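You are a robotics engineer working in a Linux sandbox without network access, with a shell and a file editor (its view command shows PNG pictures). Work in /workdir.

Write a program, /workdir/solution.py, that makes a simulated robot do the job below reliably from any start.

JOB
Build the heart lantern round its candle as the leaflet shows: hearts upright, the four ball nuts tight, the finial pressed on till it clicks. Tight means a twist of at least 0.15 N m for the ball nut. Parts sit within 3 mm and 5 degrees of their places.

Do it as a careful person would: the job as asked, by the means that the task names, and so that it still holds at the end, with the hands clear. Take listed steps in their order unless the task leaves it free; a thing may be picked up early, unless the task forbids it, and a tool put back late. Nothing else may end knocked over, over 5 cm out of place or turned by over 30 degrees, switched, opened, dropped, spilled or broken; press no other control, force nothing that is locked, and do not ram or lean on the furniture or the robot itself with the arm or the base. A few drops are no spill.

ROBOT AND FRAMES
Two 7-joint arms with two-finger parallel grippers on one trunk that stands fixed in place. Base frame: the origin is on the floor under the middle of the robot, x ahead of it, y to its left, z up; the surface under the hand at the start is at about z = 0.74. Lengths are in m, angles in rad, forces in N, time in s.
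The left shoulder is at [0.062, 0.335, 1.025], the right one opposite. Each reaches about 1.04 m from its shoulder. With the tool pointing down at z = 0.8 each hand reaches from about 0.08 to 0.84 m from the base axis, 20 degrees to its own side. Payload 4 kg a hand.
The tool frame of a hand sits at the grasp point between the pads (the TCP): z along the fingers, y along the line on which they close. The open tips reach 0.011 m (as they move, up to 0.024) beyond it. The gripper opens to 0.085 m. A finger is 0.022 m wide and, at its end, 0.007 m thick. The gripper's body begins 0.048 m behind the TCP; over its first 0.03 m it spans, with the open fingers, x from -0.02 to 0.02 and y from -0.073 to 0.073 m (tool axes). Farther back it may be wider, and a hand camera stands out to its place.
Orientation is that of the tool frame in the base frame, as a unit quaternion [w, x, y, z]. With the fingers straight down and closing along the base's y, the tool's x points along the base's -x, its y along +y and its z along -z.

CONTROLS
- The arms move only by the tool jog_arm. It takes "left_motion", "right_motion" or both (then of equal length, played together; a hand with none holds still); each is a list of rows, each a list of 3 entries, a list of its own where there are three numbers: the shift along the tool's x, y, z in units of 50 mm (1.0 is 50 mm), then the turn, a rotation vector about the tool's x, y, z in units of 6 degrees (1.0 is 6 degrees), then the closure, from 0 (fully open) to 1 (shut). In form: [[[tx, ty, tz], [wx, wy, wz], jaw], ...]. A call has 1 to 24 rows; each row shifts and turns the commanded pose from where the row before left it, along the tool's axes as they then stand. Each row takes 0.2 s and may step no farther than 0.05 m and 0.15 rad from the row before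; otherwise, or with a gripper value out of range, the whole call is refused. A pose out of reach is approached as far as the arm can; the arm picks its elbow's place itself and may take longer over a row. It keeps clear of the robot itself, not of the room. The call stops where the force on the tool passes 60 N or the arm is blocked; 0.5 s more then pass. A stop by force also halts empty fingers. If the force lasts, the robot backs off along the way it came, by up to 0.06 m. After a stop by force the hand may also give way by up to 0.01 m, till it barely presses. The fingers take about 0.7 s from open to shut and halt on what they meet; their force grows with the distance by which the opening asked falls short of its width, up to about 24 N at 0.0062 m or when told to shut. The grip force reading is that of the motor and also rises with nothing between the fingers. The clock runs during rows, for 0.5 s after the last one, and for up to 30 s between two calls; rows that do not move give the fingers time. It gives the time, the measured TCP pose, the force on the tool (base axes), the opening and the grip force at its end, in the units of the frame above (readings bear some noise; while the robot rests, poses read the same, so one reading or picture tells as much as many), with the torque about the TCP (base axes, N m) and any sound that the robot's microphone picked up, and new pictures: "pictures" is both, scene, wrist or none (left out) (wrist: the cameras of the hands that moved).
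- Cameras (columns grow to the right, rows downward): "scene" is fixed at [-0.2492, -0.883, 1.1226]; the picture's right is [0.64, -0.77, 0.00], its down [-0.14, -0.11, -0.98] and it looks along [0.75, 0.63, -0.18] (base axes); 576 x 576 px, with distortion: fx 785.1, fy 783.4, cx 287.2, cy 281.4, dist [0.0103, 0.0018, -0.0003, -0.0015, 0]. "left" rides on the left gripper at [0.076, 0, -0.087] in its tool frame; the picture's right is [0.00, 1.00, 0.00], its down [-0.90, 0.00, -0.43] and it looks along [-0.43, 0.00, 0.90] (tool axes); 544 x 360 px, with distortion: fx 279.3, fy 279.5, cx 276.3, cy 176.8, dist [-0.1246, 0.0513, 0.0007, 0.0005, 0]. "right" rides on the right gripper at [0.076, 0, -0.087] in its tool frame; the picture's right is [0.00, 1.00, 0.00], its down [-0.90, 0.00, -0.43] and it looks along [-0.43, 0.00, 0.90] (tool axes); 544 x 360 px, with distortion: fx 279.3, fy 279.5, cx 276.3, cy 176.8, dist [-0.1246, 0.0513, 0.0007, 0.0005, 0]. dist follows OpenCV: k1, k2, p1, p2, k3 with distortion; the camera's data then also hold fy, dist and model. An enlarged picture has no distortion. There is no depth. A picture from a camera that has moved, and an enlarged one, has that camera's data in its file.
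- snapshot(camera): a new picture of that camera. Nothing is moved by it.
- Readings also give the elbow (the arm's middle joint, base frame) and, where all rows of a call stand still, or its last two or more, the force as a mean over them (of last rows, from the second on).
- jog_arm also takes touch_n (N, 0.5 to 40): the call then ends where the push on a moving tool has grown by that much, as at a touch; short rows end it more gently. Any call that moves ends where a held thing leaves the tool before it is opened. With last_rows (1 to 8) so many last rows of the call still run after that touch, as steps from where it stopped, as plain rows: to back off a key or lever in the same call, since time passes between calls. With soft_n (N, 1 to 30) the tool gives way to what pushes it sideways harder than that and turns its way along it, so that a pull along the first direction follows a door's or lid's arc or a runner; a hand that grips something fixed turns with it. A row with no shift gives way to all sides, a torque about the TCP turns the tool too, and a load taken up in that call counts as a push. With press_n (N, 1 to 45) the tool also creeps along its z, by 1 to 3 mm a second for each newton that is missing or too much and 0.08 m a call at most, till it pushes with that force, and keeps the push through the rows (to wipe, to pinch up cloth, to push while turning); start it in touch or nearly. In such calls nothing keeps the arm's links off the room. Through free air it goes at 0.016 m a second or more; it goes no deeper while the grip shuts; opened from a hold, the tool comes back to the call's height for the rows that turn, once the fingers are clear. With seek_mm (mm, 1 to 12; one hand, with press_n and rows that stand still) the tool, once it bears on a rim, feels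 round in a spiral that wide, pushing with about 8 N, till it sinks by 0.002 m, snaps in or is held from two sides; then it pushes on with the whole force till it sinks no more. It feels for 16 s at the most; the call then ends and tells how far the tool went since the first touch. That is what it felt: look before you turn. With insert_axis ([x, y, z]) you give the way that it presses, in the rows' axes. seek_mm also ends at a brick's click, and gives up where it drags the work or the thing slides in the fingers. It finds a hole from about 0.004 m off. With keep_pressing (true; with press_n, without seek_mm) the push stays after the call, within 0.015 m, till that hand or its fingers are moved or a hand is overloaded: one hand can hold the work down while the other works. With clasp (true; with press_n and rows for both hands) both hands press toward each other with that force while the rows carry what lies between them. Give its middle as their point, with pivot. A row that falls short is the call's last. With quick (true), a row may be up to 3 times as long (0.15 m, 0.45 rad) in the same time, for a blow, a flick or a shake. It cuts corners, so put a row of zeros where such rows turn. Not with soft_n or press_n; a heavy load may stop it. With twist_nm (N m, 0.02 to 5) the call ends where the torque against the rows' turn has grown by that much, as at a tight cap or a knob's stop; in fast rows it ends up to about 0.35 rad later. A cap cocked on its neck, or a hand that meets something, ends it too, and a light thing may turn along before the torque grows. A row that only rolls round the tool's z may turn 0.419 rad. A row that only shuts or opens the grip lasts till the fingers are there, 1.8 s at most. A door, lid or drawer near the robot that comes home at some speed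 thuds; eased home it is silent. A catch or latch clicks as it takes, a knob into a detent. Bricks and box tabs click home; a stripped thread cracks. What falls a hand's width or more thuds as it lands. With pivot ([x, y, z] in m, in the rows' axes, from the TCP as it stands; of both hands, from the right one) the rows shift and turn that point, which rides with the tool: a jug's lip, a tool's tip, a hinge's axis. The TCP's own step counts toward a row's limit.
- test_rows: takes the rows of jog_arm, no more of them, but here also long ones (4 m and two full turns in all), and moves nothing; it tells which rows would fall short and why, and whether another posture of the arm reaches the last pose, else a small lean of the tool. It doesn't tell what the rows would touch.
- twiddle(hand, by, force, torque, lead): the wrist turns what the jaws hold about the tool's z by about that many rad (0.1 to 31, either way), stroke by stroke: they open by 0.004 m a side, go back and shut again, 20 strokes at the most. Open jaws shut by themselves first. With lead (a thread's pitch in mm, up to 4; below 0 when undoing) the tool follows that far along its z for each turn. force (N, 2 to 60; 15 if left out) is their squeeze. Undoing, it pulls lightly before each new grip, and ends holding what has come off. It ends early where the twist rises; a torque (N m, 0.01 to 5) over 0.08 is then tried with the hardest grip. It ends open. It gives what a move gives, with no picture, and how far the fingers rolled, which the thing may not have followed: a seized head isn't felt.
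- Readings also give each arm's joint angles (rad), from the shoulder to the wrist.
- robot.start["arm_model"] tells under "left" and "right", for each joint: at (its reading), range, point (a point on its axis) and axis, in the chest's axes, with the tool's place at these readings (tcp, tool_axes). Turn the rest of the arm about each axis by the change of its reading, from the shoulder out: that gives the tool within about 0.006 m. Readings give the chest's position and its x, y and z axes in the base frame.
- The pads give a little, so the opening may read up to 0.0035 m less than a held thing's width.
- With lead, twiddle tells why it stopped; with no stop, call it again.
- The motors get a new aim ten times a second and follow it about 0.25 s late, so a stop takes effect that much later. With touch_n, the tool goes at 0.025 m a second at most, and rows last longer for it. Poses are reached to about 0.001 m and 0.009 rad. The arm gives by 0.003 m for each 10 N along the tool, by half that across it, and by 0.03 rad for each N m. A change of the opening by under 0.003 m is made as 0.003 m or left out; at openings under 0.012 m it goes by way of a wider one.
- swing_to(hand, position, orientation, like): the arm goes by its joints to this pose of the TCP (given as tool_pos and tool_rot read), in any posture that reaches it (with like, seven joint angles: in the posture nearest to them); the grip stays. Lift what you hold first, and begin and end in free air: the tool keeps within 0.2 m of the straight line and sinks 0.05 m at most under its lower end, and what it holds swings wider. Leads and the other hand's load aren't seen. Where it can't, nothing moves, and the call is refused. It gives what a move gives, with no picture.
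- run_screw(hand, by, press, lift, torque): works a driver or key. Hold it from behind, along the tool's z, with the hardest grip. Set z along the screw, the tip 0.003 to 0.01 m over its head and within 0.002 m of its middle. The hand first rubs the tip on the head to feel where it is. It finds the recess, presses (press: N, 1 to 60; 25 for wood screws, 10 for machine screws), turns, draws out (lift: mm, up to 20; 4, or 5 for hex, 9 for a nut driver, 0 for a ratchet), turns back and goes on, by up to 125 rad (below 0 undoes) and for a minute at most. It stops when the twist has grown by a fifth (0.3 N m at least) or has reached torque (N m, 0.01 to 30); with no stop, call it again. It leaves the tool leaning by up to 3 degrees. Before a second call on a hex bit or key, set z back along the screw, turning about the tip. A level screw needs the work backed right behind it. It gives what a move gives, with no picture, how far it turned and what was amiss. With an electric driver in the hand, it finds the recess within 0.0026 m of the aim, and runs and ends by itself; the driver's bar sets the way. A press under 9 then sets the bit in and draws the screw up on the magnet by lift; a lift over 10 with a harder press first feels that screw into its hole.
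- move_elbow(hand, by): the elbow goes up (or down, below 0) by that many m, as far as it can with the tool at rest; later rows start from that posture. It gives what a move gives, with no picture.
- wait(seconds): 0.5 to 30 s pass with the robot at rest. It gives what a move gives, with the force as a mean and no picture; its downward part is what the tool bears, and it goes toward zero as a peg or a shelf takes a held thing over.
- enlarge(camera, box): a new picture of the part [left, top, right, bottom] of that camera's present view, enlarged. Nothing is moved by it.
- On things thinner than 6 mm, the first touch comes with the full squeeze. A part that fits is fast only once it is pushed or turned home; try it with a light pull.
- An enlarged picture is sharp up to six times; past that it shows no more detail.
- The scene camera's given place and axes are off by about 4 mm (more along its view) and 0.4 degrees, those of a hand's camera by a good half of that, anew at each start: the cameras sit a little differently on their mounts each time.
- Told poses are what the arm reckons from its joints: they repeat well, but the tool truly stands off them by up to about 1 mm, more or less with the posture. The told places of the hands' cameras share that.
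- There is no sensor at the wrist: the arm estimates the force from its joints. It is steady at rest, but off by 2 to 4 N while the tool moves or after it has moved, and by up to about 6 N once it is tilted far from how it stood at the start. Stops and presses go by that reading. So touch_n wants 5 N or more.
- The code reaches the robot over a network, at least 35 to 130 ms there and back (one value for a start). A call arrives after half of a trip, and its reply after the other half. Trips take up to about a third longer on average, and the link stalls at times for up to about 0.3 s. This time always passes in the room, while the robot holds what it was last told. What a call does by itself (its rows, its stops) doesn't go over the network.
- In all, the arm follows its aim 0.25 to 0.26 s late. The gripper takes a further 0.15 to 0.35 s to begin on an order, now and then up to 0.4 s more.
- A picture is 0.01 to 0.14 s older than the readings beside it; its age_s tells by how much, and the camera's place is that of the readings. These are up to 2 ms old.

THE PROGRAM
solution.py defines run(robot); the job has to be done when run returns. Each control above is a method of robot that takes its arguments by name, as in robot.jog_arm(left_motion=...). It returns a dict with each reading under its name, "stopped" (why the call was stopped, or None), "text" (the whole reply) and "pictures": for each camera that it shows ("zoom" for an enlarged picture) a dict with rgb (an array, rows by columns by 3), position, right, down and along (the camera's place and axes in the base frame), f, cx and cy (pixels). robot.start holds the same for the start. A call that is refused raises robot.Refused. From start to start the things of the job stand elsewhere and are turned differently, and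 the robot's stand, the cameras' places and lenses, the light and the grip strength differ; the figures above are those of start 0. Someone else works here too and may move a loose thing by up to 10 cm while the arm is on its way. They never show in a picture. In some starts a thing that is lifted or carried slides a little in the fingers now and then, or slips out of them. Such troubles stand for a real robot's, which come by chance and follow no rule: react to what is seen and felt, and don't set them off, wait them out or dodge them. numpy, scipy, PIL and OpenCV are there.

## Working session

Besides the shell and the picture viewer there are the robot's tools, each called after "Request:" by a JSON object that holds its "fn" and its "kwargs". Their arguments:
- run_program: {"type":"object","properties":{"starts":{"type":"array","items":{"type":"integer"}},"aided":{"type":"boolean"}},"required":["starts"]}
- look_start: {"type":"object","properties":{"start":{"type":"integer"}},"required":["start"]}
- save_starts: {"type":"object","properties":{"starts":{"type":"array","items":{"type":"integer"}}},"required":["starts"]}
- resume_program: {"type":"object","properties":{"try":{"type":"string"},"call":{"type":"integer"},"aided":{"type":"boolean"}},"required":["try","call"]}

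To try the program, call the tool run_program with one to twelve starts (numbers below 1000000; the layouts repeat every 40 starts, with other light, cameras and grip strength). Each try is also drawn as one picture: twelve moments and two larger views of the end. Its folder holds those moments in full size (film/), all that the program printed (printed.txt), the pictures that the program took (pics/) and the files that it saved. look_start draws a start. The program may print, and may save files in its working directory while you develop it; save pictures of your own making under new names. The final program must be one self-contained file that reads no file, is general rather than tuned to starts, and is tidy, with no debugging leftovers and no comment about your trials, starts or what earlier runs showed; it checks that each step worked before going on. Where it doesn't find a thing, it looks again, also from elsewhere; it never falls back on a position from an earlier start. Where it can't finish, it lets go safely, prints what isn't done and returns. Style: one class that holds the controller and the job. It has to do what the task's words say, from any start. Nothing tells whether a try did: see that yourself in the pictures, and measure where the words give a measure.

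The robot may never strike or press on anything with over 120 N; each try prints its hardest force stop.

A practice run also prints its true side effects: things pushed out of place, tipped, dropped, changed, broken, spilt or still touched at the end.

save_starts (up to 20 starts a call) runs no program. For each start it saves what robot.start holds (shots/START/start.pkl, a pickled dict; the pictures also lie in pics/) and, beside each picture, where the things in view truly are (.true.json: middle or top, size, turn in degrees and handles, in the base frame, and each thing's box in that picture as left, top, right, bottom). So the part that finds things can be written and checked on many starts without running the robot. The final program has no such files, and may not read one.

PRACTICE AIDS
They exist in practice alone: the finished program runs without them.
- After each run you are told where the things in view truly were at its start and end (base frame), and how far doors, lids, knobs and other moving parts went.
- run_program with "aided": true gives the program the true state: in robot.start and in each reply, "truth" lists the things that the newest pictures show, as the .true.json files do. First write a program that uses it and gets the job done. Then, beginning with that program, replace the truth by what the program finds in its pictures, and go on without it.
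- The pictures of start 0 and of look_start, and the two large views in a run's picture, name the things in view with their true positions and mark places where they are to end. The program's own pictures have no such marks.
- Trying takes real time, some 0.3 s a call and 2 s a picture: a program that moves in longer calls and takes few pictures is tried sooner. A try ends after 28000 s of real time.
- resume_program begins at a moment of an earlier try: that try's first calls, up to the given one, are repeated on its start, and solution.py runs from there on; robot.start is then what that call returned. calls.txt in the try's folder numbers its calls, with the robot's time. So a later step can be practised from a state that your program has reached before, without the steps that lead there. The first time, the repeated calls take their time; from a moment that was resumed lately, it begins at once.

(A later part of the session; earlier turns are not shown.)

```bash
cd /workdir && cat src/30_motion.py src/40_vision.py
```

```text
class LanternBuilder:
    """The controller and the job."""

    def __init__(self, robot):
        self.robot = robot
        self.reading = dict(robot.start)
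        self.bias = {hand: np.zeros(3) for hand in HANDS}
        self.aim = {hand: self.tool(hand) for hand in HANDS}
        self.jaw = {hand: 0.0 for hand in HANDS}
        self.mount = {hand: np.eye(4) for hand in HANDS}
        self.seen = dict(self.aim)
        self.held = {hand: None for hand in HANDS}
        self.things = []
        self.fixtures = []
        self.wall = np.inf
        chest = frame(self.reading["chest position"], np.array(self.reading["chest axes"]).T)
        model = self.reading["arm_model"]
        self.shoulder = {hand: apply(chest, model[hand]["point"][1]) for hand in HANDS}
        chain = np.array(model["left"]["point"][1::2] + [model["left"]["tcp"]])
        self.links = np.linalg.norm(np.diff(chain, axis=0), axis=1)

    # ------------------------------------------------------------ readings

    def call(self, control, **arguments):
        reply = getattr(self.robot, control)(**arguments)
        self.reading.update(reply)
        return reply

    def tool(self, hand):
        w, x, y, z = self.reading[hand + "_tool_rot"]
        return frame(self.reading[hand + "_tool_pos"] + self.bias[hand], Rotation.from_quat([x, y, z, w]).as_matrix())

    def width(self, hand):
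        return self.reading[hand + "_grip_width"]

    def force(self, hand):
        return np.array(self.reading[hand + "_contact_force"])

    # ------------------------------------------------------------ reach and room

    def stretch(self, hand, pose):
        """From the shoulder to the wrist."""
        return apply(pose, -self.links[2] * UP) - self.shoulder[hand]

    def posture(self, hand, pose):
        """The joint angles that reach a pose with the elbow up."""
        upper, fore = self.links[:2]
        way = self.stretch(hand, pose)
        length = np.clip(np.linalg.norm(way), upper - fore + MM, upper + fore - MM)
        heading = np.arctan2(way[1], way[0])
        bend = np.arccos((length ** 2 - upper ** 2 - fore ** 2) / (2 * upper * fore))
        lift = (np.arctan2(np.hypot(*way[:2]), way[2])
                - np.arccos((upper ** 2 + length ** 2 - fore ** 2) / (2 * upper * length)))
        wrist = (turn(heading * UP) @ turn([0, lift + bend, 0])).T @ pose[:3, :3]
        side = 1 if hand == "left" else -1
        return np.array([-side * heading, lift, 0, bend, side * np.arctan2(wrist[1, 2], wrist[0, 2]),
                         tilt_of(wrist), side * np.arctan2(-wrist[2, 1], wrist[2, 0])])

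    def slack(self, hand, pose):
        """How much farther the wrist could reach."""
        return self.links[:2].sum() - 0.011 - np.linalg.norm(self.stretch(hand, pose))

    def reaches(self, hand, pose):
        if self.slack(hand, pose) < 0:
            return False
        joints = abs(self.posture(hand, pose))
        return joints[3] < 2.3 and joints[4] < 2.0 and 0.3 < joints[5] < 1.9 and joints[6] < 2.65

    def strain(self, hand, pose):
        """How awkward a pose is for the wrist: rolled far, nearly straight, bent far or near the wall."""
        sway, bend, roll = abs(self.posture(hand, pose)[4:])
        least = min(bend, self.posture(hand, raised(pose, 0.08))[5] + 0.1)
        near = 6 * (backed(pose, self.links[2])[1, 3] - self.wall + 0.16)
        return 0.02 * roll + 0.5 * np.maximum([roll - 2.3, 0.55 - least, bend - 1.7, sway - 1.6, near], 0).sum()

    def leaned(self, hand, pose):
        """The pose with the wrist leant toward the shoulder as far as the reach demands."""
        for _ in range(40):
            if self.slack(hand, pose) >= 0:
                break
            axis = np.cross(pose[:3, 2], pose[:3, 3] - self.shoulder[hand])
            pose = frame(pose[:3, 3], turn(axis / np.linalg.norm(axis) * DEG) @ pose[:3, :3])
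        return pose

    def obstacles(self, without=()):
        """(pose, solid) of all that stands about."""
        skipped = [*without, *self.held.values()]
        return self.fixtures + [(thing.pose, solid) for thing in self.things
                                if not thing.lost and not any(thing is other for other in skipped)
                                for solid in SOLIDS[thing.kind]]

    def body(self, width, thing=None):
        """Points on the hand and on what it holds, also once that has slid down, in the tool frame."""
        points = [filling(solid) for solid in hand_solids(width)]
        if thing:
            points += [apply(raised(thing.grip, slide), skin(thing.kind)) for slide in (0, 0.02)]
        return np.vstack(points)

    def clearance(self, poses, body, without=(), enough=0.03):
        """The least distance between a body at these poses and the things about."""
        points = np.vstack([apply(pose, body) for pose in poses])
        least = enough
        for pose, solid in self.obstacles(without):
            middle, size = apply(pose, solid[0]), abs(pose[:3, :3]) @ solid[1] + enough
            near = points[points[:, 2] < middle[2] + size[2]]
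            near = near[(abs(near - middle) < size).all(1)]
            if len(near):
                least = min(least, distance(near, pose, solid).min())
        return least

    # ------------------------------------------------------------ moving

    def between(self, hand, start, goal, step):
        """Poses from start to goal; the wrist rolls the way that its joint allows."""
        def split(pose):
            lean = align(-UP, pose[:3, 2])
            return np.r_[pose[:3, 3], turn_of(lean), yaw_of(lean.T @ pose[:3, :3])]

        first, change = split(start), split(goal) - split(start)
        short = wrap(change[6])
        for roll in (short, short - np.copysign(2 * np.pi, short)):
            change[6] = roll
            count = int(max(np.linalg.norm(change[:3]) / step,
                            (np.linalg.norm(change[3:6]) + abs(roll)) / min(0.13, 6 * step))) + 1
            path = [frame(p[:3], turn(p[3:6]) @ turn(p[6] * UP) @ np.diag([1, -1, -1]))
                    for p in first + np.outer(np.arange(1, count + 1) / count, change)]
            wrist = [self.reading[hand + "_joint angles"][6]]
            wrist += [self.posture(hand, pose)[6] for pose in path]
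            if abs(short) < 0.1 or abs(np.unwrap(wrist)[-1]) < np.pi:
                break
        return path

    def follow(self, hand, path, rest=0, **options):
        """Runs through the poses; gives the last reply."""
        rows, first = [], self.aim[hand]
        last = first
        for pose in list(path) + [path[-1]] * rest:
            change = inverse(last) @ pose
            shift, spin = change[:3, 3], turn_of(change)
            parts = int(max(np.linalg.norm(shift) / 0.0495, np.linalg.norm(spin) / 0.148)) + 1
            rows += [[(turn(-spin * k / parts) @ shift / parts / 0.05).tolist(),
                      (spin / parts / (6 * DEG)).tolist(), self.jaw[hand]] for k in range(parts)]
            last = pose
        for row in range(0, len(rows), 24):
            reply = self.call("jog_arm", **{hand + "_motion": rows[row:row + 24]}, **options)
            if reply["stopped"]:
                break
        if reply["stopped"]:
            way = last[:3, 3] - first[:3, 3]
            last = blend(first, last, (self.tool(hand) - first)[:3, 3] @ way / max(way @ way, 1e-9))
        shift, spin = gap(last, self.tool(hand))
        self.aim[hand] = self.tool(hand) if shift > 0.008 or spin > 3 * DEG or "press_n" in options else last
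        self.check_hold(hand, reply)
        return reply

    def check_hold(self, hand, reply):
        """Notices when the held thing has slipped from the fingers."""
        thing = self.held[hand]
        gone = self.width(hand) < MM or "left the tool" in (reply["stopped"] or "")
        if thing and gone and self.jaw[hand] == 1 and not thing.built:
            thing.pose, thing.lost, self.held[hand] = self.aim[hand] @ thing.grip, True, None
            raise Trouble(f"the {thing.kind} slipped from the fingers")

    def move(self, hand, goal, step=0.03, rest=0, **options):
        return self.follow(hand, self.between(hand, self.aim[hand], goal, step), rest, **options)

    def route(self, hand, start, goal, body):
        """Poses from over the start to over the goal, off the wall and at the lowest height that clears everything."""
        for height in np.arange(max(start[2, 3], goal[2, 3]), 1.2, 0.02):
            over = [raised(pose, height - pose[2, 3]) for pose in (start, goal)]
            across = [self.leaned(hand, pose) for pose in over[:1] + self.between(hand, *over, 0.04)]
            across = [frame([0, min(0, self.wall - 0.02 - apply(pose, body)[:, 1].max()), 0]) @ pose for pose in across]
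            low = apart(start, goal) > 0.04 and min(apply(pose, body)[:, 2].min() for pose in across) < TABLE + 0.115
            if not low and self.clearance(across, body) > 0.016:
                return over, across[1:]
        raise Trouble(f"there is no free way for the {hand} hand")

    def raise_elbow(self, hand):
        """Rolling the tool swings the elbow out, toward the wall or the other arm."""
        aside = np.cross(self.stretch(hand, self.aim[hand]), UP)
        if abs((self.reading[hand + "_elbow"] - self.shoulder[hand]) @ aside) > 0.08 * np.linalg.norm(aside):
            self.call("move_elbow", hand=hand, by=0.2)

    def travel(self, hand, goal):
        """Up, across and down to the goal."""
        start, thing = self.aim[hand], self.held[hand]
        over, across = self.route(hand, start, goal, self.body(self.width(hand), thing))
        legs = [self.between(hand, start, over[0], 0.035), across, over[1:] + self.between(hand, over[1], goal, 0.03)]
        for leg in legs:
            leg = np.array([self.leaned(hand, pose) for pose in leg])
            if abs(leg[-1] - self.aim[hand]).max() < 1e-6:
                continue
            spin = sum(gap(a, b)[1] for a, b in zip(leg, leg[1:]))
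            for piece in np.array_split(leg, int(spin / 0.75) + 1 if hand == "left" else 1):
                if self.follow(hand, piece, rest=1)["stopped"]:
                    raise Trouble(f"the {hand} hand was stopped on its way")
                self.raise_elbow(hand)
        shift, spin = gap(self.leaned(hand, goal), self.tool(hand))
        if shift > 0.008 or spin > 3 * DEG:
            raise Trouble(f"the {hand} hand didn't get to its place")

    def set_jaw(self, hand, width):
        """Opens or shuts the fingers; gives the opening that they come to."""
        self.jaw[hand] = float(np.clip(1 - width / OPENING, 0, 1))
        self.follow(hand, [self.aim[hand]])
        return self.width(hand)

    def use(self, hand):
        """Takes the other hand out of the way."""
        self.park(OTHER[hand])

    def park(self, hand):
        self.travel(hand, downward([0.45, 1.15 * self.shoulder[hand][1], 1.08], np.pi))


    # ------------------------------------------------------------ pictures

    def view_of(self, hand, picture):
        axes = np.column_stack([picture["right"], picture["down"], picture["along"]])
        told = frame(picture["position"], Rotation.from_matrix(axes).as_matrix())
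        return SimpleNamespace(
            hand=hand, rgb=np.asarray(picture["rgb"], np.float32), told=told, eye=told @ self.mount[hand],
            tool=told @ inverse(CAMERA), width=self.width(hand), layers={},
            focus=np.array([picture["f"], picture.get("fy", picture["f"])]),
            middle=np.array([picture["cx"], picture["cy"]]), bend=np.array(picture.get("dist", [0] * 5)))

    def heed(self, view):
        """A picture tells the tool's place more finely than the readings; the aim is drawn toward it."""
        hand = view.hand
        self.seen[hand] = view.tool
        self.bias[hand] = view.tool[:3, 3] - self.reading[hand + "_tool_pos"]
        shift, spin = gap(self.aim[hand], view.tool)
        self.aim[hand] = blend(self.aim[hand], view.tool, 1 if shift > 1.5 * MM or spin > DEG else 0.3)
        return view

    def look(self, hand):
        return self.heed(self.view_of(hand, self.call("snapshot", camera=hand)["pictures"][hand]))

    def look_at(self, hand, points, margin=0.006):
        """A picture of the hand's camera, enlarged round the points."""
        whole = self.view_of(hand, self.robot.start["pictures"][hand])
        eye = self.tool(hand) @ CAMERA @ self.mount[hand]
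        size = np.array(whole.rgb.shape[1::-1])
        around = np.vstack([points + margin * way for way in (*np.eye(3), *-np.eye(3))])
        pixels = np.clip(self.project(whole, around, eye), 0, size)
        half = np.clip((np.ptp(pixels, axis=0) / size).max(), 1 / 6, 1) * size / 2
        middle = np.clip((pixels.min(0) + pixels.max(0)) / 2, half, size - half)
        box = [int(round(value)) for value in (*(middle - half), *(middle + half))]
        return self.heed(self.view_of(hand, self.call("enlarge", camera=hand, box=box)["pictures"]["zoom"]))

    @staticmethod
    def project(view, points, eye=None, bent=True):
        local = apply(inverse(view.eye if eye is None else eye), points)
        x, y = np.moveaxis(np.clip(local[..., :2] / np.maximum(local[..., 2:], MM), -3, 3), -1, 0)
        k1, k2, p1, p2, k3 = view.bend * bent
        r2 = x * x + y * y
        gain = 1 + r2 * (k1 + r2 * (k2 + r2 * k3))
        return np.stack([x * gain + 2 * p1 * x * y + p2 * (r2 + 2 * x * x),
                         y * gain + 2 * p2 * x * y + p1 * (r2 + 2 * y * y)], -1) * view.focus + view.middle

    @staticmethod
    def layers(view, colour):
        if colour not in view.layers:
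            view.layers[colour] = [cv2.GaussianBlur(view.rgb @ np.float32(mix), (0, 0), 0.9)
                                   for mix in COLOURS[colour]]
        return view.layers[colour]

    def visible(self, view, points, covers=()):
        """Which points are in the picture, behind neither the fingers nor the given solids."""
        pixels, size = self.project(view, points), np.array(view.rgb.shape[1::-1])
        seen = ((pixels > 3) & (pixels < size - 4)).all(-1)
        for solid in hand_solids(view.width)[6:] + hand_solids(view.width)[:1]:
            seen[seen] = ~shadowed(view.eye[:3, 3], points[seen], view.tool, solid, 1.5 * MM)
        for pose, solid in covers:
            seen[seen] = ~shadowed(view.eye[:3, 3], points[seen], pose, solid, 0.7 * MM)
        return seen

    # ------------------------------------------------------------ fitting outlines to pictures

    def contour(self, view, clouds, pose, covers, spacing):
        """The points of an outline that are in view, their pixels, and the outline's direction in the picture."""
        clouds = [apply(pose, cloud) for cloud in clouds]
        points, tangents = trace(clouds, [self.project(view, cloud, bent=False) for cloud in clouds], spacing)
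        seen = slice(None) if covers is None else self.visible(view, points, covers)
        pixels = self.project(view, points[seen])
        along = self.project(view, (points + tangents)[seen]) - pixels
        return points[seen], pixels, along / np.maximum(np.linalg.norm(along, axis=1), 1e-9)[:, None]

    def edges(self, view, outlines, pose, reach, covers):
        """Looks across the outlines for edges: rows of point, normal, pixel found, scale, strength."""
        rows = [np.zeros((0, 9))]
        for clouds, colour, sense in outlines:
            points, pixels, along = self.contour(view, clouds, pose, covers, 5)
            if not len(points):
                continue
            normals = along[:, ::-1] * [1, -1]
            scale = apply(inverse(view.eye), points)[:, 2] / view.focus[0]
            extent = np.ceil(max(reach / np.median(scale), 2.5))
            steps = np.arange(-extent - 1.5, extent + 1.6, 0.5)
            across = pixels[:, None] + steps[:, None] * normals[:, None]
            profile = np.array([
                sum(map_coordinates(layer, (across + k * along[:, None]).T[::-1], order=1, mode="nearest").T
                    for k in (-1.5, 0, 1.5)) / 3 for layer in self.layers(view, colour)])
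            slope, steps = profile[..., :-4] - profile[..., 4:], steps[2:-2]
            slope = (slope * sense if sense else abs(slope)).max(0)
            peaks = (slope[:, 1:-1] >= slope[:, :-2]) & (slope[:, 1:-1] > slope[:, 2:])
            liking = peaks * np.sqrt(np.maximum(slope[:, 1:-1], 0)) * np.exp(-(steps[1:-1] / extent) ** 2)
            best, row = liking.argmax(1) + 1, np.arange(len(points))
            low, top, high = (slope[row, best + k] for k in (-1, 0, 1))
            offset = steps[best] + 0.25 * np.clip((low - high) / np.minimum(low - 2 * top + high, -1e-6), -1, 1)
            rows.append(np.column_stack([apply(inverse(pose), points), normals, pixels + offset[:, None] * normals,
                                         scale, top * (liking.max(1) > 0)]))
        return np.vstack(rows)

    def fit(self, views, outlines, pose, play, pivot=None, reach=0.004, covers=(), calibrate=False):
        """Fits outlines to pictures. play is how far (mm, degrees) the pose may be off along and about
        the pivot's axes. Gives the pose and the share of the outline in view that was found."""
        pivot = frame(pose[:3, 3]) if pivot is None else pivot
        play = np.r_[play, [2.5, 2.5, 2.5, 0.3, 0.3, 0.3] if calibrate else [0] * 6] * np.repeat([MM, DEG] * 2, 3)
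        free, relative = play > 0, inverse(pivot) @ pose

        def unpack(values):
            change = np.zeros(12)
            change[free] = values * play[free]
            return pivot @ frame(change[:3], turn(change[3:6])) @ relative, frame(change[6:9], turn(change[9:]))

        def misses(values, found):
            trial, mount = unpack(values)
            return np.concatenate([
                ((self.project(view, apply(trial, rows[:, :3]), view.told @ mount if calibrate else None)
                  - rows[:, 5:7]) * rows[:, 3:5]).sum(1) * rows[:, 7] for view, rows in zip(views, found)])

        def cost(values, found, slop):
            miss = misses(values, found) / slop
            return np.r_[np.sign(miss) * np.sqrt(np.log1p(miss ** 2) * 40 * len(views) / len(miss)), values]

        values = np.zeros(free.sum())
        for extent in np.geomspace(reach, 0.8 * MM, 5):
            rows = [self.edges(view, outlines, pose, extent, covers) for view in views]
            found = [part[part[:, 8] > 5] for part in rows]
            if sum(map(len, found)) < 8:
                return pose, 0.0
            values = least_squares(cost, values, args=(found, extent / 3), max_nfev=12).x
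            pose, mount = unpack(values)
            if calibrate:
                self.mount[views[0].hand] = mount
                for view in views:
                    view.eye = view.told @ mount
        tolerance = np.maximum(0.5 * MM, 0.8 * np.concatenate([part[:, 7] for part in found]))
        return pose, np.sum(abs(misses(values, found)) < tolerance) / sum(map(len, rows))

    def edge_maps(self, view, colour, sense, shrink):
        """For each of 16 directions, where the shrunk picture has an edge that runs that way."""
        slope = steepest([cv2.resize(layer, None, fx=shrink, fy=shrink, interpolation=cv2.INTER_AREA).T
                          for layer in self.layers(view, colour)]).T
        ridge = np.maximum(abs(slope) - 0.8 * cv2.GaussianBlur(abs(slope), (0, 0), 2.5), 0)
        facing = np.sin(np.angle(slope) - np.arange(16)[:, None, None] * np.pi / 8)
        maps = ridge ** 2 / (ridge ** 2 + 2.5) * np.maximum(facing * sense if sense else abs(facing), 0) ** 8
        return np.array([np.pad(cv2.dilate(layer, np.ones((3, 3))) + 0.2 * layer, 1) / 1.2 for layer in np.float32(maps)])

    def match(self, views, outlines, poses, shifts, cell, covers=None):
        """How much of the outlines lies within a cell of an edge, in enlarged pictures: for each pose and shift."""
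        shifts = np.broadcast_to(np.float32(shifts), (len(poses), *np.shape(shifts)[-2:]))
        scores, weights = np.zeros(shifts.shape[:2]), np.full((len(poses), 1), 1e-9)
        for view in views:
            pixel = np.linalg.norm(view.eye[:3, 3] - poses[0][:3, 3]) / view.focus[0]
            shrink = min(1.5 * pixel / cell, 1)
            lens = np.array([[view.focus[0], 0, view.middle[0] + 0.5], [0, view.focus[1], view.middle[1] + 0.5],
                             [0, 0, 1]]) * [[shrink], [shrink], [1]] @ view.eye[:3, :3].T
            maps = {kind: self.edge_maps(view, *kind, shrink) for kind in {outline[1:] for outline in outlines}}
            for (k, pose), (clouds, *kind) in product(enumerate(poses), outlines):
                points, _, along = self.contour(view, clouds, pose, covers, max(2.5 * cell / pixel, 6))
                way = np.rint(np.arctan2(along[:, 1], along[:, 0]) * 8 / np.pi).astype(int) % 16
                x, y, z = np.float32(lens @ (points - view.eye[:3, 3]).T)[:, None] + np.float32(
                    lens @ shifts[k].T)[..., None]
                layers = maps[tuple(kind)]
                found = layers[way, np.int32(np.clip(y / z + 1, 0, layers.shape[1] - 1)),
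                               np.int32(np.clip(x / z + 1, 0, layers.shape[2] - 1))]
                scores[k] += found.sum(1) / np.sqrt(len(points) + 1)
                weights[k] += len(points) / np.sqrt(len(points) + 1)
        return scores / weights

    def redness(self, view):
        """For each pixel: 1 where it is red, below 0 where it isn't, and 0 on the fingers and on known things."""
        field = np.where(self.layers(view, "red")[0] > 0.12 * view.rgb.sum(-1), 1, -0.5).astype(np.float32)
        known = [(thing.pose, solid) for thing in self.things for solid in SOLIDS[thing.kind]
                 if not (thing.lost or thing.kind.endswith(("rack", "base")))]
        for pose, (middle, half, _) in known + [(view.tool, solid) for solid in hand_solids(view.width)[6:]]:
            points = apply(pose, middle + lattice(*[(-1, 1)] * 3) * (half + 0.003))
            if apply(inverse(view.eye), points)[:, 2].min() > 0.01:
                cv2.fillConvexPoly(field, cv2.convexHull(np.int32(self.project(view, points, bent=False))), 0)
        return cv2.GaussianBlur(field, (0, 0), 2)

    def fit_red_patch(self, views, place):
        """The pose, within a hand's length of a place, at which a panel best covers the red that nothing explains."""
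        fields = [self.redness(view) for view in views]
        face = lattice(np.linspace(-47, 47, 10), [0], np.linspace(-61, 61, 12)) * MM

        def loss(values):
            middles, turns = values[:3].T, Rotation.from_rotvec(values[3:].T).as_matrix()
            points = middles[:, None] + face @ turns.transpose(0, 2, 1)
            total = 3000 * np.maximum(self.surface(points) - points[..., 2], 0).mean(1)
            for view, field in zip(views, fields):
                sight = view.eye[:3, 3] - middles
                area = abs((sight * turns[:, :, 1]).sum(1)) / np.linalg.norm(sight, axis=1) ** 3
                total -= area * cv2.remap(field, np.float32(self.project(view, points)), None, cv2.INTER_LINEAR).mean(1)
            return total

        bounds = [(at - 0.2, at + 0.2) for at in place] + [(TABLE, TABLE + 0.2)] + [(-2.2, 2.2)] * 3
        best = differential_evolution(loss, bounds, "rand1bin", 250, 25, 0.003, (0.3, 0.8), 0.9, seed=0,
                                      polish=False, updating="deferred", vectorized=True)
        return frame(best.x[:3], turn(best.x[3:])) @ frame(-0.064 * UP), -best.fun

    def face_up(self, views, kind, pose):
        """Which way round a panel lies within its outline, by its hearts; None if they aren't seen."""
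        poses = [pose @ frame(0.064 * UP, np.diag([x, x * z, z])) @ frame(-0.064 * UP) for x in (1, -1) for z in (1, -1)]
        fields = [self.redness(view) for view in views]
        red = [np.mean([cv2.remap(field, np.float32(self.project(view, apply(pose, HEARTS[kind])))[None], None,
                                  cv2.INTER_LINEAR) for view, field in zip(views, fields)]) for pose in poses]
        print('   hearts',np.round(red,2))
        return poses[np.argmin(red)] if min(red) < 0.1 else None

    def search(self, views, outlines, stance, yaws, low, high, covers=(), cell=0.002):
        """Tries outlines, posed as in stance and turned by each yaw, all over a level area.
        Gives the places, how well each matches, and the best yaw for each."""
        outlines = [([apply(stance, cloud) for cloud in clouds], *rest) for clouds, *rest in outlines
                    if rest[0] == outlines[0][1]]
        traces = [trace(clouds, [cloud[:, :2] / cell for cloud in clouds], 1) for clouds, _, _ in outlines]
        size = int(max(np.hypot(*points[:, :2].T).max() for points, _ in traces) / cell) + 2
        xs, ys = (np.arange(a - size * cell, b + size * cell, cell) for a, b in zip(low, high))
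        grid = np.stack(np.meshgrid(xs, ys, [traces[0][0][:, 2].mean()], indexing="ij"), -1)[:, :, 0]
        _, colour, sense = outlines[0]
        field, weight = 0, 0
        for view in views:
            pixels = np.float32(self.project(view, grid))
            seen = cv2.resize(np.float32(self.visible(view, grid[::3, ::3], covers)), grid.shape[1::-1])
            slope = steepest([cv2.GaussianBlur(cv2.remap(layer, pixels, None, cv2.INTER_LINEAR,
                                                         borderMode=cv2.BORDER_REPLICATE), (0, 0), 0.9)
                              for layer in self.layers(view, colour)])
            field = field + seen * abs(slope) / (abs(slope) + 4) * np.exp(1j * np.angle(slope) * (1 if sense else 2))
            weight = weight + seen
        field = field / np.maximum(weight, 1)
        scores = []
        for yaw in yaws:
            kernel = np.zeros((2 * size + 1,) * 2, complex)
            for (points, tangents), (_, _, sense) in zip(traces, outlines):
                place = (points[:, 0] + 1j * points[:, 1]) * np.exp(1j * yaw) / cell + size * (1 + 1j)
                inward = np.exp(1j * (np.arctan2(tangents[:, 1], tangents[:, 0]) + yaw + np.pi / 2))
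                np.add.at(kernel, (np.rint(place.real).astype(int), np.rint(place.imag).astype(int)),
                          inward * sense if sense else inward ** 2)
            kernel /= sum(len(points) for points, _ in traces)
            scores.append(sum(cv2.matchTemplate(np.float32(part(field)), np.float32(part(kernel)), cv2.TM_CCORR)
                              for part in (np.real, np.imag)))
        return grid[size:-size, size:-size, :2], np.max(scores, 0), np.array(yaws)[np.argmax(scores, 0)]
```

```bash
cd /workdir && cat src/50_find.py
```

```text
    # ------------------------------------------------------------ finding things

    def all(self, *kinds):
        return [thing for thing in self.things if thing.kind in kinds]

    def one(self, kind):
        return self.all(kind)[0]

    def add(self, kind, seat, on=None):
        """Lists a thing; its seat is its pose on what it stands on, or in the room."""
        pose = on.pose @ seat if on else seat
        self.things.append(SimpleNamespace(kind=kind, pose=pose, seat=seat, on=on, grip=None,
                                           built=False, lost=False))

    def put(self, thing, pose):
        """Notes where a thing is, and with it all that stands on it."""
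        thing.pose = pose
        for other in self.things:
            if other.on is thing:
                other.pose = pose @ other.seat

    def surface(self, places):
        """The height of the table, a rack, or the lantern's base or roof under these places."""
        height = np.full(np.shape(places)[:-1], TABLE)
        for thing in self.all("post rack", "panel rack", "base", "roof"):
            if thing.kind.endswith("rack") or thing.built and not thing.lost:
                half = SOLIDS[thing.kind][0][1]
                local = (np.asarray(places)[..., :2] - thing.pose[:2, 3]) @ thing.pose[:2, :2]
                height = np.maximum(height, (abs(local) < half[:2]).all(-1) * (thing.pose[2, 3] + 2 * half[2]))
        return height

    def find(self, kind, views, low, high, count=1):
        """The poses of up to so many things of a kind that rest in an area."""
        stance, yaws = STANCES.get(kind, frame()), np.array(YAWS.get(kind, [0])) * DEG
        others, rows = self.obstacles(), []
        area = np.stack(np.meshgrid(*np.linspace(low, high, 60).T), -1)
        for level in np.unique(self.surface(area)):
            part = area[self.surface(area) == level]
            places, scores, best = self.search(views, OUTLINES[kind], raised(stance, level), yaws,
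                                               part.min(0) - 0.015, part.max(0) + 0.015, others)
            good = (scores > MATCH.get(kind, 0.5)) & (self.surface(places) == level)
            rows.append(np.column_stack([places[good], np.full(good.sum(), level), best[good], scores[good]]))
        rows, poses = np.vstack(rows), []
        while len(poses) < count:
            for pose, solid in others:
                rows = rows[distance(rows[:, :3] + 0.008 * UP, pose, solid) > 0.003]
            if not len(rows):
                break
            best = rows[rows[:, 4].argmax()]
            poses.append(frame(best[:3], yaw=best[3]) @ stance)
            others = [(poses[-1], solid) for solid in SOLIDS.get(kind, [])]
        return poses

    def hover(self, hand, x, y):
        """Goes high over the table, with the camera straight down."""
        self.travel(hand, downward([x, y, 1.11], np.pi, -25.5 * DEG))

    def sweep(self, attempt):
        """Pictures of the whole table, from other places with each attempt."""
        x, shift = ((0.56, 0), (0.48, -0.07), (0.62, -0.04))[attempt]
        views = []
        for hand, ys in (("right", (-0.36, -0.14)), ("left", (0.44, 0.25, 0.06))):
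            self.use(hand)
            for y in ys:
                self.hover(hand, x, y + shift)
                views.append(self.look(hand))
        return views

    def survey(self):
        """Finds the table's edge, the racks, the leaflet and all parts, and sets up the cameras."""
        views = []
        for attempt in range(3):
            views += self.sweep(attempt)
            missing = self.take_stock(views)
            if not missing:
                break
        else:
            raise Trouble(f"the {missing} wasn't found")
        for hand in HANDS:
            self.calibrate(hand)
        for view in views:
            view.eye = view.told @ self.mount[view.hand]
        for rack in self.all("post rack", "panel rack"):
            self.put(rack, self.fit(views, OUTLINES[rack.kind], rack.pose, (5, 5, 0, 0, 0, 2), reach=0.007,
                                    covers=self.obstacles([rack]))[0])

    def take_stock(self, views):
        """Lists the things in these pictures; gives the first kind that is missing."""
        self.things, self.fixtures = [], []
        edge = self.find("table", views, (0.2, -0.02), (0.55, 0.02))
        if not edge:
            return "table"
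        self.front = edge[0][0, 3]
        for kind, low, high in (("panel rack", (self.front + 0.12, -0.6), (0.8, -0.15)),
                                ("post rack", (self.front + 0.12, 0.05), (0.8, 0.55)),
                                ("leaflet", (self.front + 0.385, -0.15), (self.front + 0.47, 0.15))):
            poses = self.find(kind, views, low, high)
            if not poses:
                return kind
            self.add(kind, poses[0])
        for y in (-0.087, -0.029, 0.029, 0.087):
            self.add("post", frame([0.1, y, 0.003], yaw=np.pi / 2), self.one("post rack"))
        for x, y, colour in ((0.0675, -0.064, "red"), (0.0675, 0.064, "pink"),
                             (0.1225, 0.064, "red"), (0.1225, -0.064, "pink")):
            self.add(colour + " panel", frame([x, y, 0.003], yaw=-np.pi / 2), self.one("panel rack"))
        for kind, count in (("roof", 1), ("base", 1), ("cup", 1), ("candle", 1), ("finial", 1), ("nut", 4)):
            poses = self.find(kind, views, (self.front, -0.55), (0.9, 0.65), count)
            if len(poses) < count:
                return kind
            for pose in poses:
                self.add(kind, pose)
        self.wall = max(0.54, self.one("post rack").pose[1, 3] + 0.28)
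        self.fixtures = [(frame([self.front, 0, TABLE]), block((0, 900), (-900, 900), (-50, 0))),
                         (frame([0, self.wall, TABLE]), block((0, 1200), (0, 200), (0, 900)))]
        return None

    def calibrate(self, hand):
        """Finds how the camera sits on the hand, from views of the base from several sides."""
        base = self.one("base")
        self.use(hand)
        for _ in range(3):
            views = []
            for yaw, pitch, shift in ((180, -25, (0.07, 0.03)), (100, 0, (0.02, 0.04)), (180, 0, (0.03, -0.04)),
                                      (260, 0, (0.02, -0.04))):
                pose = downward(base.pose[:3, 3] + 0.2 * UP, yaw * DEG, pitch * DEG) @ frame([-shift[0], shift[1], 0])
                while self.slack(hand, pose) < 0:
                    pose[:2, 3] -= 0.02 * self.stretch(hand, pose)[:2]
                self.travel(hand, pose)
                views.append(self.look_at(hand, apply(base.pose, square(80, 18))))
            pose, share = self.fit(views, OUTLINES["base"], base.pose, (5, 5, 0, 0, 0, 3), reach=0.007,
                                   covers=self.obstacles([base]), calibrate=True)
            if share > 0.78:
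                base.pose = pose
                return
            self.mount[hand] = np.eye(4)
            self.recover(base)
            self.use(hand)
        raise Trouble(f"the {hand} camera couldn't be set up")

    def locate(self, views, kind, pose, yaws, shifts, cell, covers=None):
        """Which of a pose's turns and shifts matches the pictures best: (score, pose)."""
        poses = [frame(pose[:3, 3], turn(yaw * DEG * UP) @ pose[:3, :3]) for yaw in yaws]
        scores = self.match(views, OUTLINES[kind], poses, shifts, cell, covers)
        liking = scores - 0.002 / cell * np.linalg.norm(shifts, axis=1) * (covers is not None)
        k, j = np.unravel_index(liking.argmax(), scores.shape)
        return scores[k, j], frame(shifts[j]) @ poses[k]

    def spot(self, hand, thing, radius=0.012):
        """Looks closely at a thing where it is thought to be, and notes where it is."""
        outlines, play = OUTLINES[thing.kind], PLAY.get(thing.kind, (3, 3, 0, 0, 0, 2))
        top, held = np.vstack(outlines[0][0]), self.held[hand]
        view = self.look_at(hand, apply(thing.pose, top), radius + 0.005)
        covers = self.obstacles([thing])
        if held:
            covers += [(view.tool @ held.grip, solid) for solid in SOLIDS[held.kind]]
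        cell = np.clip(np.ptp(top, axis=0).max() / 44, 0.5 * MM, 1.2 * MM)
        score, pose = self.locate([view], thing.kind, thing.pose, np.unique(np.arange(-3, 4) * play[5]),
                                  lattice(*[span(radius, cell)] * 2, [0]), cell, covers)
        pose, share = self.fit([view], outlines, pose, play, reach=2.5 * cell, covers=covers)
        if min(score, share) < 0.45:
            thing.lost = True
            raise Trouble(f"the {thing.kind} isn't where it was")
        if thing.on and not (thing.built and thing.kind == "post"):
            change = pose @ inverse(thing.pose) if thing.kind == "roof" else frame((pose - thing.pose)[:3, 3])
            self.put(thing.on, change @ thing.on.pose)
        self.put(thing, pose)

    def landmark(self):
        """The part by which the lantern is found: its base or, once that is on, its roof."""
        return self.one("roof" if self.one("roof").built else "base")

    def guesses(self, hand, thing):
        """Poses at which a lost thing may be: first round about, then all over the table."""
        place, views = thing.pose[:2, 3], []
        if thing.built:
            yield thing.pose
        tall = thing.kind in TALL
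        area = corners((-120, 120), (-120, 120), (0, 160 * tall)) + [*place, TABLE]
        for dx, dy in ((-0.05, -0.12), (-0.15, 0), (-0.05, 0.12)):
            self.hover(hand, np.clip(place[0] + dx, 0.42, 0.6), np.clip(place[1] + dy, -0.45, 0.44))
            views.append(self.look_at(hand, area))
        if tall:
            places = lattice(*[span(0.12, 0.003)] * 2, [0]) + [*place, 0]
            places[:, 2] = self.surface(places)
            places = np.unique(np.vstack([places, np.minimum(places, [9, 9, TABLE + 0.003])]), axis=0)
            for pose, solid in self.obstacles():
                places = places[distance(places + 0.05 * UP, pose, solid) > 0.002]
            upright = frame([*place, TABLE], yaw=yaw_of(thing.pose))
            yield self.locate(views, thing.kind, upright, TALL[thing.kind], places - upright[:3, 3], 0.003)[1]
        yield from self.find(thing.kind, views, place - 0.14, place + 0.14)
        for attempt in range(3):
            yield from self.find(thing.kind, self.sweep(attempt), (self.front, -0.55), (0.9, 0.65))

    def confirm(self, hand, kind, pose):
        """Looks closely from two sides at where a thing may stand; gives its pose, or None."""
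        cloud, views = apply(pose, skin(kind)), []
        self.use(hand)
        for dy in (-0.06, 0.06):
            self.travel(hand, downward([pose[0, 3] - 0.04, min(pose[1, 3] + dy, 0.46),
                                        max(cloud[:, 2].max() + 0.11, 0.96)], np.pi))
            views.append(self.look_at(hand, cloud, 0.012))
        play, covers = np.array(PLAY.get(kind, (3, 3, 0, 0, 0, 2))), self.obstacles()
        yaws = np.add.outer(np.arange(-3, 4) * play[5], (0, 90, 180, 270) if kind == "post" else 0)
        score, pose = self.locate(views, kind, pose, np.unique(yaws),
                                  lattice(*[span(0.007, MM)] * 2, span(0.012, 2 * MM)), MM, covers)
        pose, share = self.fit(views, OUTLINES[kind], pose, play + (0, 0, 3, 0, 0, 0), reach=0.003, covers=covers)
        return pose if min(score, share) > 0.5 else None

    def recover(self, thing):
        """Finds a thing again that isn't where it was."""
        thing.lost = False
        thing = self.landmark() if thing.built else thing
        hand = min(HANDS, key=lambda hand: abs(self.shoulder[hand][1] - thing.pose[1, 3]) + bool(self.held[hand]))
        thing.lost = True
        self.use(hand)
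        for guess in self.guesses(hand, thing):
            pose = self.confirm(hand, thing.kind, guess)
            if pose is not None:
                if thing.built and thing.on:
                    self.put(thing.on, pose @ inverse(thing.seat))
                else:
                    thing.on = None
                    self.put(thing, pose)
                thing.lost = False
                return
        raise Stuck(f"the {thing.kind} wasn't found again")
```

```bash
cd /workdir && cat src/60_handle.py
```

```text
    # ------------------------------------------------------------ taking and putting

    def holds(self, thing):
        """The tool poses, in the thing's frame, with which it may be taken."""
        level = frame(rotation=thing.pose[:3, :3].T)
        if thing.kind == "base":
            return [frame(yaw=side) @ downward([0, 0.0486, 0.028], yaw) for side in QUARTERS for yaw in (0, np.pi)]
        if thing.kind.endswith("panel"):
            return [frame(0.015 * UP, turn([lean * DEG, 0, 0])) @ downward(height * UP, yaw)
                    for height in (0.1, 0.107) for yaw in (0, np.pi) for lean in sorted(range(-8, 9), key=abs)]
        if thing.kind == "nut":
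            height = 0.009 if tilt_of(thing.pose) < 10 * DEG else 0.011
            return [level @ pinch(height, 0.024, yaw, lean * DEG) for yaw in ALL_ROUND for lean in range(0, -31, -6)]
        if thing.kind == "finial":
            return [frame(middle * UP) @ level @ pinch(0.007, width, yaw_of(thing.pose) + yaw + flip, lean * DEG)
                    for middle, width, yaw in ((0, 0.035, np.pi / 2), (-0.0156, 0.047, 0))
                    for flip in (0, np.pi) for lean in range(30, -31, -6)]
        height, yaws, leans = {"cup": (0.037, ALL_ROUND, (0, -6, -12)), "candle": (0.066, ALL_ROUND, (0, -6, -12, -18)),
                               "post": (0.14, QUARTERS, (0, -3, -6, -9)), "roof": (0.038, QUARTERS, (0,))}[thing.kind]
        return [downward([0, 0, height], yaw, lean * DEG) for yaw in yaws for lean in leans]

    def cramp(self, thing, pose, hold):
        """How short of room the open hand is on its way to a hold on a thing at this pose."""
        body, tool = self.body(opening(thing.kind, hold)), pose @ hold
        room = self.clearance([backed(tool, way) for way in (0.008, 0.03, 0.06)], body, [thing], 0.008)
        touching = room < MM or self.clearance([raised(tool, MM)], body, [thing], 0.003) < 0.002
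        return np.inf if touching else 60 * (0.008 - room)

    def effort(self, hand, thing, pose, holds):
        """How awkward the easiest of these holds is, on a thing at this pose."""
        least = np.inf
        for strain, k in sorted((self.strain(hand, pose @ hold), k) for k, hold in enumerate(holds)
                                if self.reaches(hand, pose @ hold) and self.reaches(hand, raised(pose @ hold, 0.05))):
            if strain < least:
                least = min(least, strain + self.cramp(thing, pose, holds[k]))
        return least

    def plan(self, hand, thing, goals, holds=None):
        """The best way to take a thing so that it can be put at one of the goals: (merit, hold, goal)."""
        best = (-np.inf, None, None)
        for hold in holds or self.holds(thing):
            pose, grip = thing.pose @ hold, settled(thing.kind, hold)
            if not (self.reaches(hand, pose) and self.reaches(hand, self.lifted(thing, pose))):
                continue
            merit = -self.strain(hand, pose) - 2 * (np.pi - tilt_of(pose)) - 30 * girth(thing.kind, hold)
            if merit < best[0]:
                continue
            merit -= self.cramp(thing, thing.pose, hold)
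            for strain, k in sorted((self.strain(hand, goal @ grip), k) for k, goal in enumerate(goals)
                                    if self.reaches(hand, raised(goal @ grip, 0.02))):
                if merit - strain > best[0] and (total := merit - strain - self.cramp(thing, goals[k], grip)) > best[0]:
                    best = (total, hold, goals[k])
        return best

    @staticmethod
    def lifted(thing, pose):
        """The tool pose at which a thing is free of what it stood in."""
        if thing.kind.endswith("panel"):
            return backed(pose, 0.03)
        return raised(pose, 0.016 if thing.kind == "post" else 0.012)

    def settle(self, hand, pose):
        if gap(self.aim[hand], pose)[0] < 0.006 and gap(self.aim[hand], pose)[1] < 5 * DEG:
            self.move(hand, pose, rest=1)
        else:
            self.travel(hand, pose)

    def feel(self, hand, goal, force=8.0):
        """Moves straight toward the goal till something is touched; gives the distance left."""
        self.move(hand, goal, step=0.005, touch_n=force)
        return np.linalg.norm(self.tool(hand)[:3, 3] - goal[:3, 3])

    def grasp(self, hand, thing, goals, holds=None):
        """Finds the thing, comes down on it and shuts the fingers; gives the goal that suits the grip."""
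        holds = holds or self.holds(thing)
        for _ in range(4):
            _, hold, goal = self.plan(hand, thing, goals, holds)
            if hold is None:
                raise Trouble(f"there is no room or reach to take the {thing.kind}")
            width, spread, before = girth(thing.kind, hold), opening(thing.kind, hold), thing.pose
            over = -apply(inverse(hold), skin(thing.kind))[:, 2].min()
            self.jaw[hand] = 1 - spread / OPENING
            aside = frame([0, 0.03 * thing.kind.endswith("panel"), 0])
            self.settle(hand, backed(thing.pose @ hold, max(over + 0.035, 0.06)) @ aside)
            self.spot(hand, thing)
            if apart(before, thing.pose) > 0.005:
                continue
            pose = thing.pose @ hold
            self.follow(hand, [self.leaned(hand, backed(pose, max(over + way, 0.025))) for way in (0.034, 0.028)])
            if self.feel(hand, pose) < 0.003 and abs(self.set_jaw(hand, 0) - width + 0.0015) < 0.003:
                thing.grip = inverse(settled(thing.kind, inverse(thing.pose) @ self.tool(hand)))
                self.held[hand] = thing
                return goal
            self.release(hand, spread)
            holds = [other for other in holds if gap(other, hold)[1] > 20 * DEG] or holds
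        raise Trouble(f"the {thing.kind} couldn't be taken")

    def release(self, hand, spread=None):
        """Opens the fingers and draws the hand back."""
        self.set_jaw(hand, spread or opening(self.held[hand].kind, inverse(self.held[hand].grip)))
        self.held[hand] = None
        self.follow(hand, [self.leaned(hand, backed(self.aim[hand], way)) for way in np.linspace(0.01, 0.05, 4)])

    def take(self, hand, thing, goals, holds=None):
        """Grasps a thing and draws it from where it stands; gives the goal that suits the grip."""
        self.use(hand)
        goal = self.grasp(hand, thing, goals, holds)
        thing.on = None
        self.move(hand, self.lifted(thing, self.aim[hand]), step=0.006)
        return goal

    def carry(self, hand, pose):
        """Brings the held thing to a pose."""
        self.settle(hand, pose @ inverse(self.held[hand].grip))

    def sight(self, hand):
        """How the held thing lies in the fingers, in which it may have slid or swung: (grip, share seen)."""
        thing, cell = self.held[hand], 0.6 * MM
        outlines = PANEL_ENDS[np.sign(thing.grip[0, 0])] if thing.kind.endswith("panel") else OUTLINES[thing.kind]
        cloud = np.vstack([cloud for clouds, _, _ in outlines for cloud in clouds])
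        view, covers = self.look_at(hand, apply(self.tool(hand) @ thing.grip, cloud), 0.012), self.obstacles()
        swing, shift, sink = SLIDES.get(thing.kind, (9, 2.4, 20))
        swings = span(swing * DEG, 1.2 * DEG)
        poses = [view.tool @ frame(rotation=turn([0, angle, 0])) @ thing.grip for angle in swings]
        aside, down = lattice(span(shift * MM, cell), np.arange(-5, sink * MM / cell) * cell).T
        shifts = np.outer(aside, view.tool[:3, 0]) - np.outer(down, UP)
        scores = (self.match([view], outlines, poses, shifts, cell, covers)
                  - np.outer(abs(swings), 0.7 + 300 * abs(down) * (sink < 30)) - 15 * abs(aside) - 50 * abs(down) / sink)
        k, j = np.unravel_index(scores.argmax(), scores.shape)
        play = (shift, 0.7, 2, *np.multiply((0.7, 2, 0.7), swing > 0))
        still, slid = (self.fit([view], outlines, start, play, view.tool, 0.002, covers)
                       for start in (view.tool @ thing.grip, frame(shifts[j]) @ poses[k]))
        pose, share = still if still[1] > slid[1] - 0.03 else slid
        return inverse(view.tool) @ pose, share

    def inspect(self, hand):
        """Notes how the held thing lies in the fingers; gives its pose."""
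        thing = self.held[hand]
        grip, share = self.sight(hand)
        if share < (0.7 if thing.kind.endswith("panel") else 0.4):
            raise Trouble(f"the {thing.kind} isn't seen in the fingers")
        thing.grip = grip
        return self.seen[hand] @ grip

    def set_down(self, hand, goal):
        """Stands the held thing on a surface."""
        thing = self.held[hand]
        self.carry(hand, raised(goal, 0.02))
        self.feel(hand, raised(goal, -0.006) @ inverse(thing.grip), 5)
        thing.pose = goal
        self.release(hand)

    def line_up(self, hand, goal, height):
        """Turns the held thing, so high over the goal, as the goal asks; gives the aim that brings it there."""
        thing = self.held[hand]
        for _ in range(3):
            pose = self.inspect(hand)
            if gap(pose, goal)[1] < 0.7 * DEG:
                break
            self.move(hand, raised(goal, height) @ inverse(thing.grip), step=0.005, rest=1)
        lever = pose[:3, 3] - (pose @ inverse(thing.grip))[:3, 3]
        return frame(goal[:3, 3] - lever, self.aim[hand][:3, :3])

    def steer(self, hand, goal, home, heights, tolerance):
        """Lowers the held thing through these heights till a picture has it right over the goal;
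        gives the aim that takes it from there to the goal."""
        for _ in range(4):
            self.follow(hand, [raised(home, height) for height in heights], rest=1)
            miss = apply(inverse(goal), (self.look(hand).tool @ self.held[hand].grip)[:3, 3])
            home = raised(self.aim[hand], -miss[2])
            if (abs(miss[:2]) < tolerance).all():
                break
            home = frame(goal[:3, :2] @ -miss[:2] * 0.7) @ home
        return home

    def insert(self, hand, seat, depth, force):
        """Pushes the held thing into its seat (a pose in the base's frame), which is so deep."""
        thing, base = self.held[hand], self.one("base")
        for _ in range(4):
            self.carry(hand, raised(base.pose @ seat, depth + 0.012))
            if thing.kind != "roof":
                self.spot(hand, self.landmark())
            home = self.line_up(hand, base.pose @ seat, depth + 0.012)
            self.move(hand, raised(home, depth + 0.004), step=0.005)
            self.feel(hand, raised(home, -0.006), force)
            if self.tool(hand)[2, 3] < home[2, 3] + 0.003:
                self.build_in(thing, seat)
                return
            self.move(hand, raised(home, depth + 0.012), step=0.006)
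        raise Trouble(f"the {thing.kind} didn't go into its seat")

    def seated(self, kind, corner):
        """The post or nut at a corner of the lantern."""
        return min((thing for thing in self.all(kind) if thing.built),
                   key=lambda thing: np.linalg.norm(thing.seat[:2, 3] / MM - CORNERS[corner]))

    def build_in(self, thing, seat):
        thing.on, thing.seat, thing.built = self.one("base"), seat, True
        thing.pose = thing.on.pose @ seat
```

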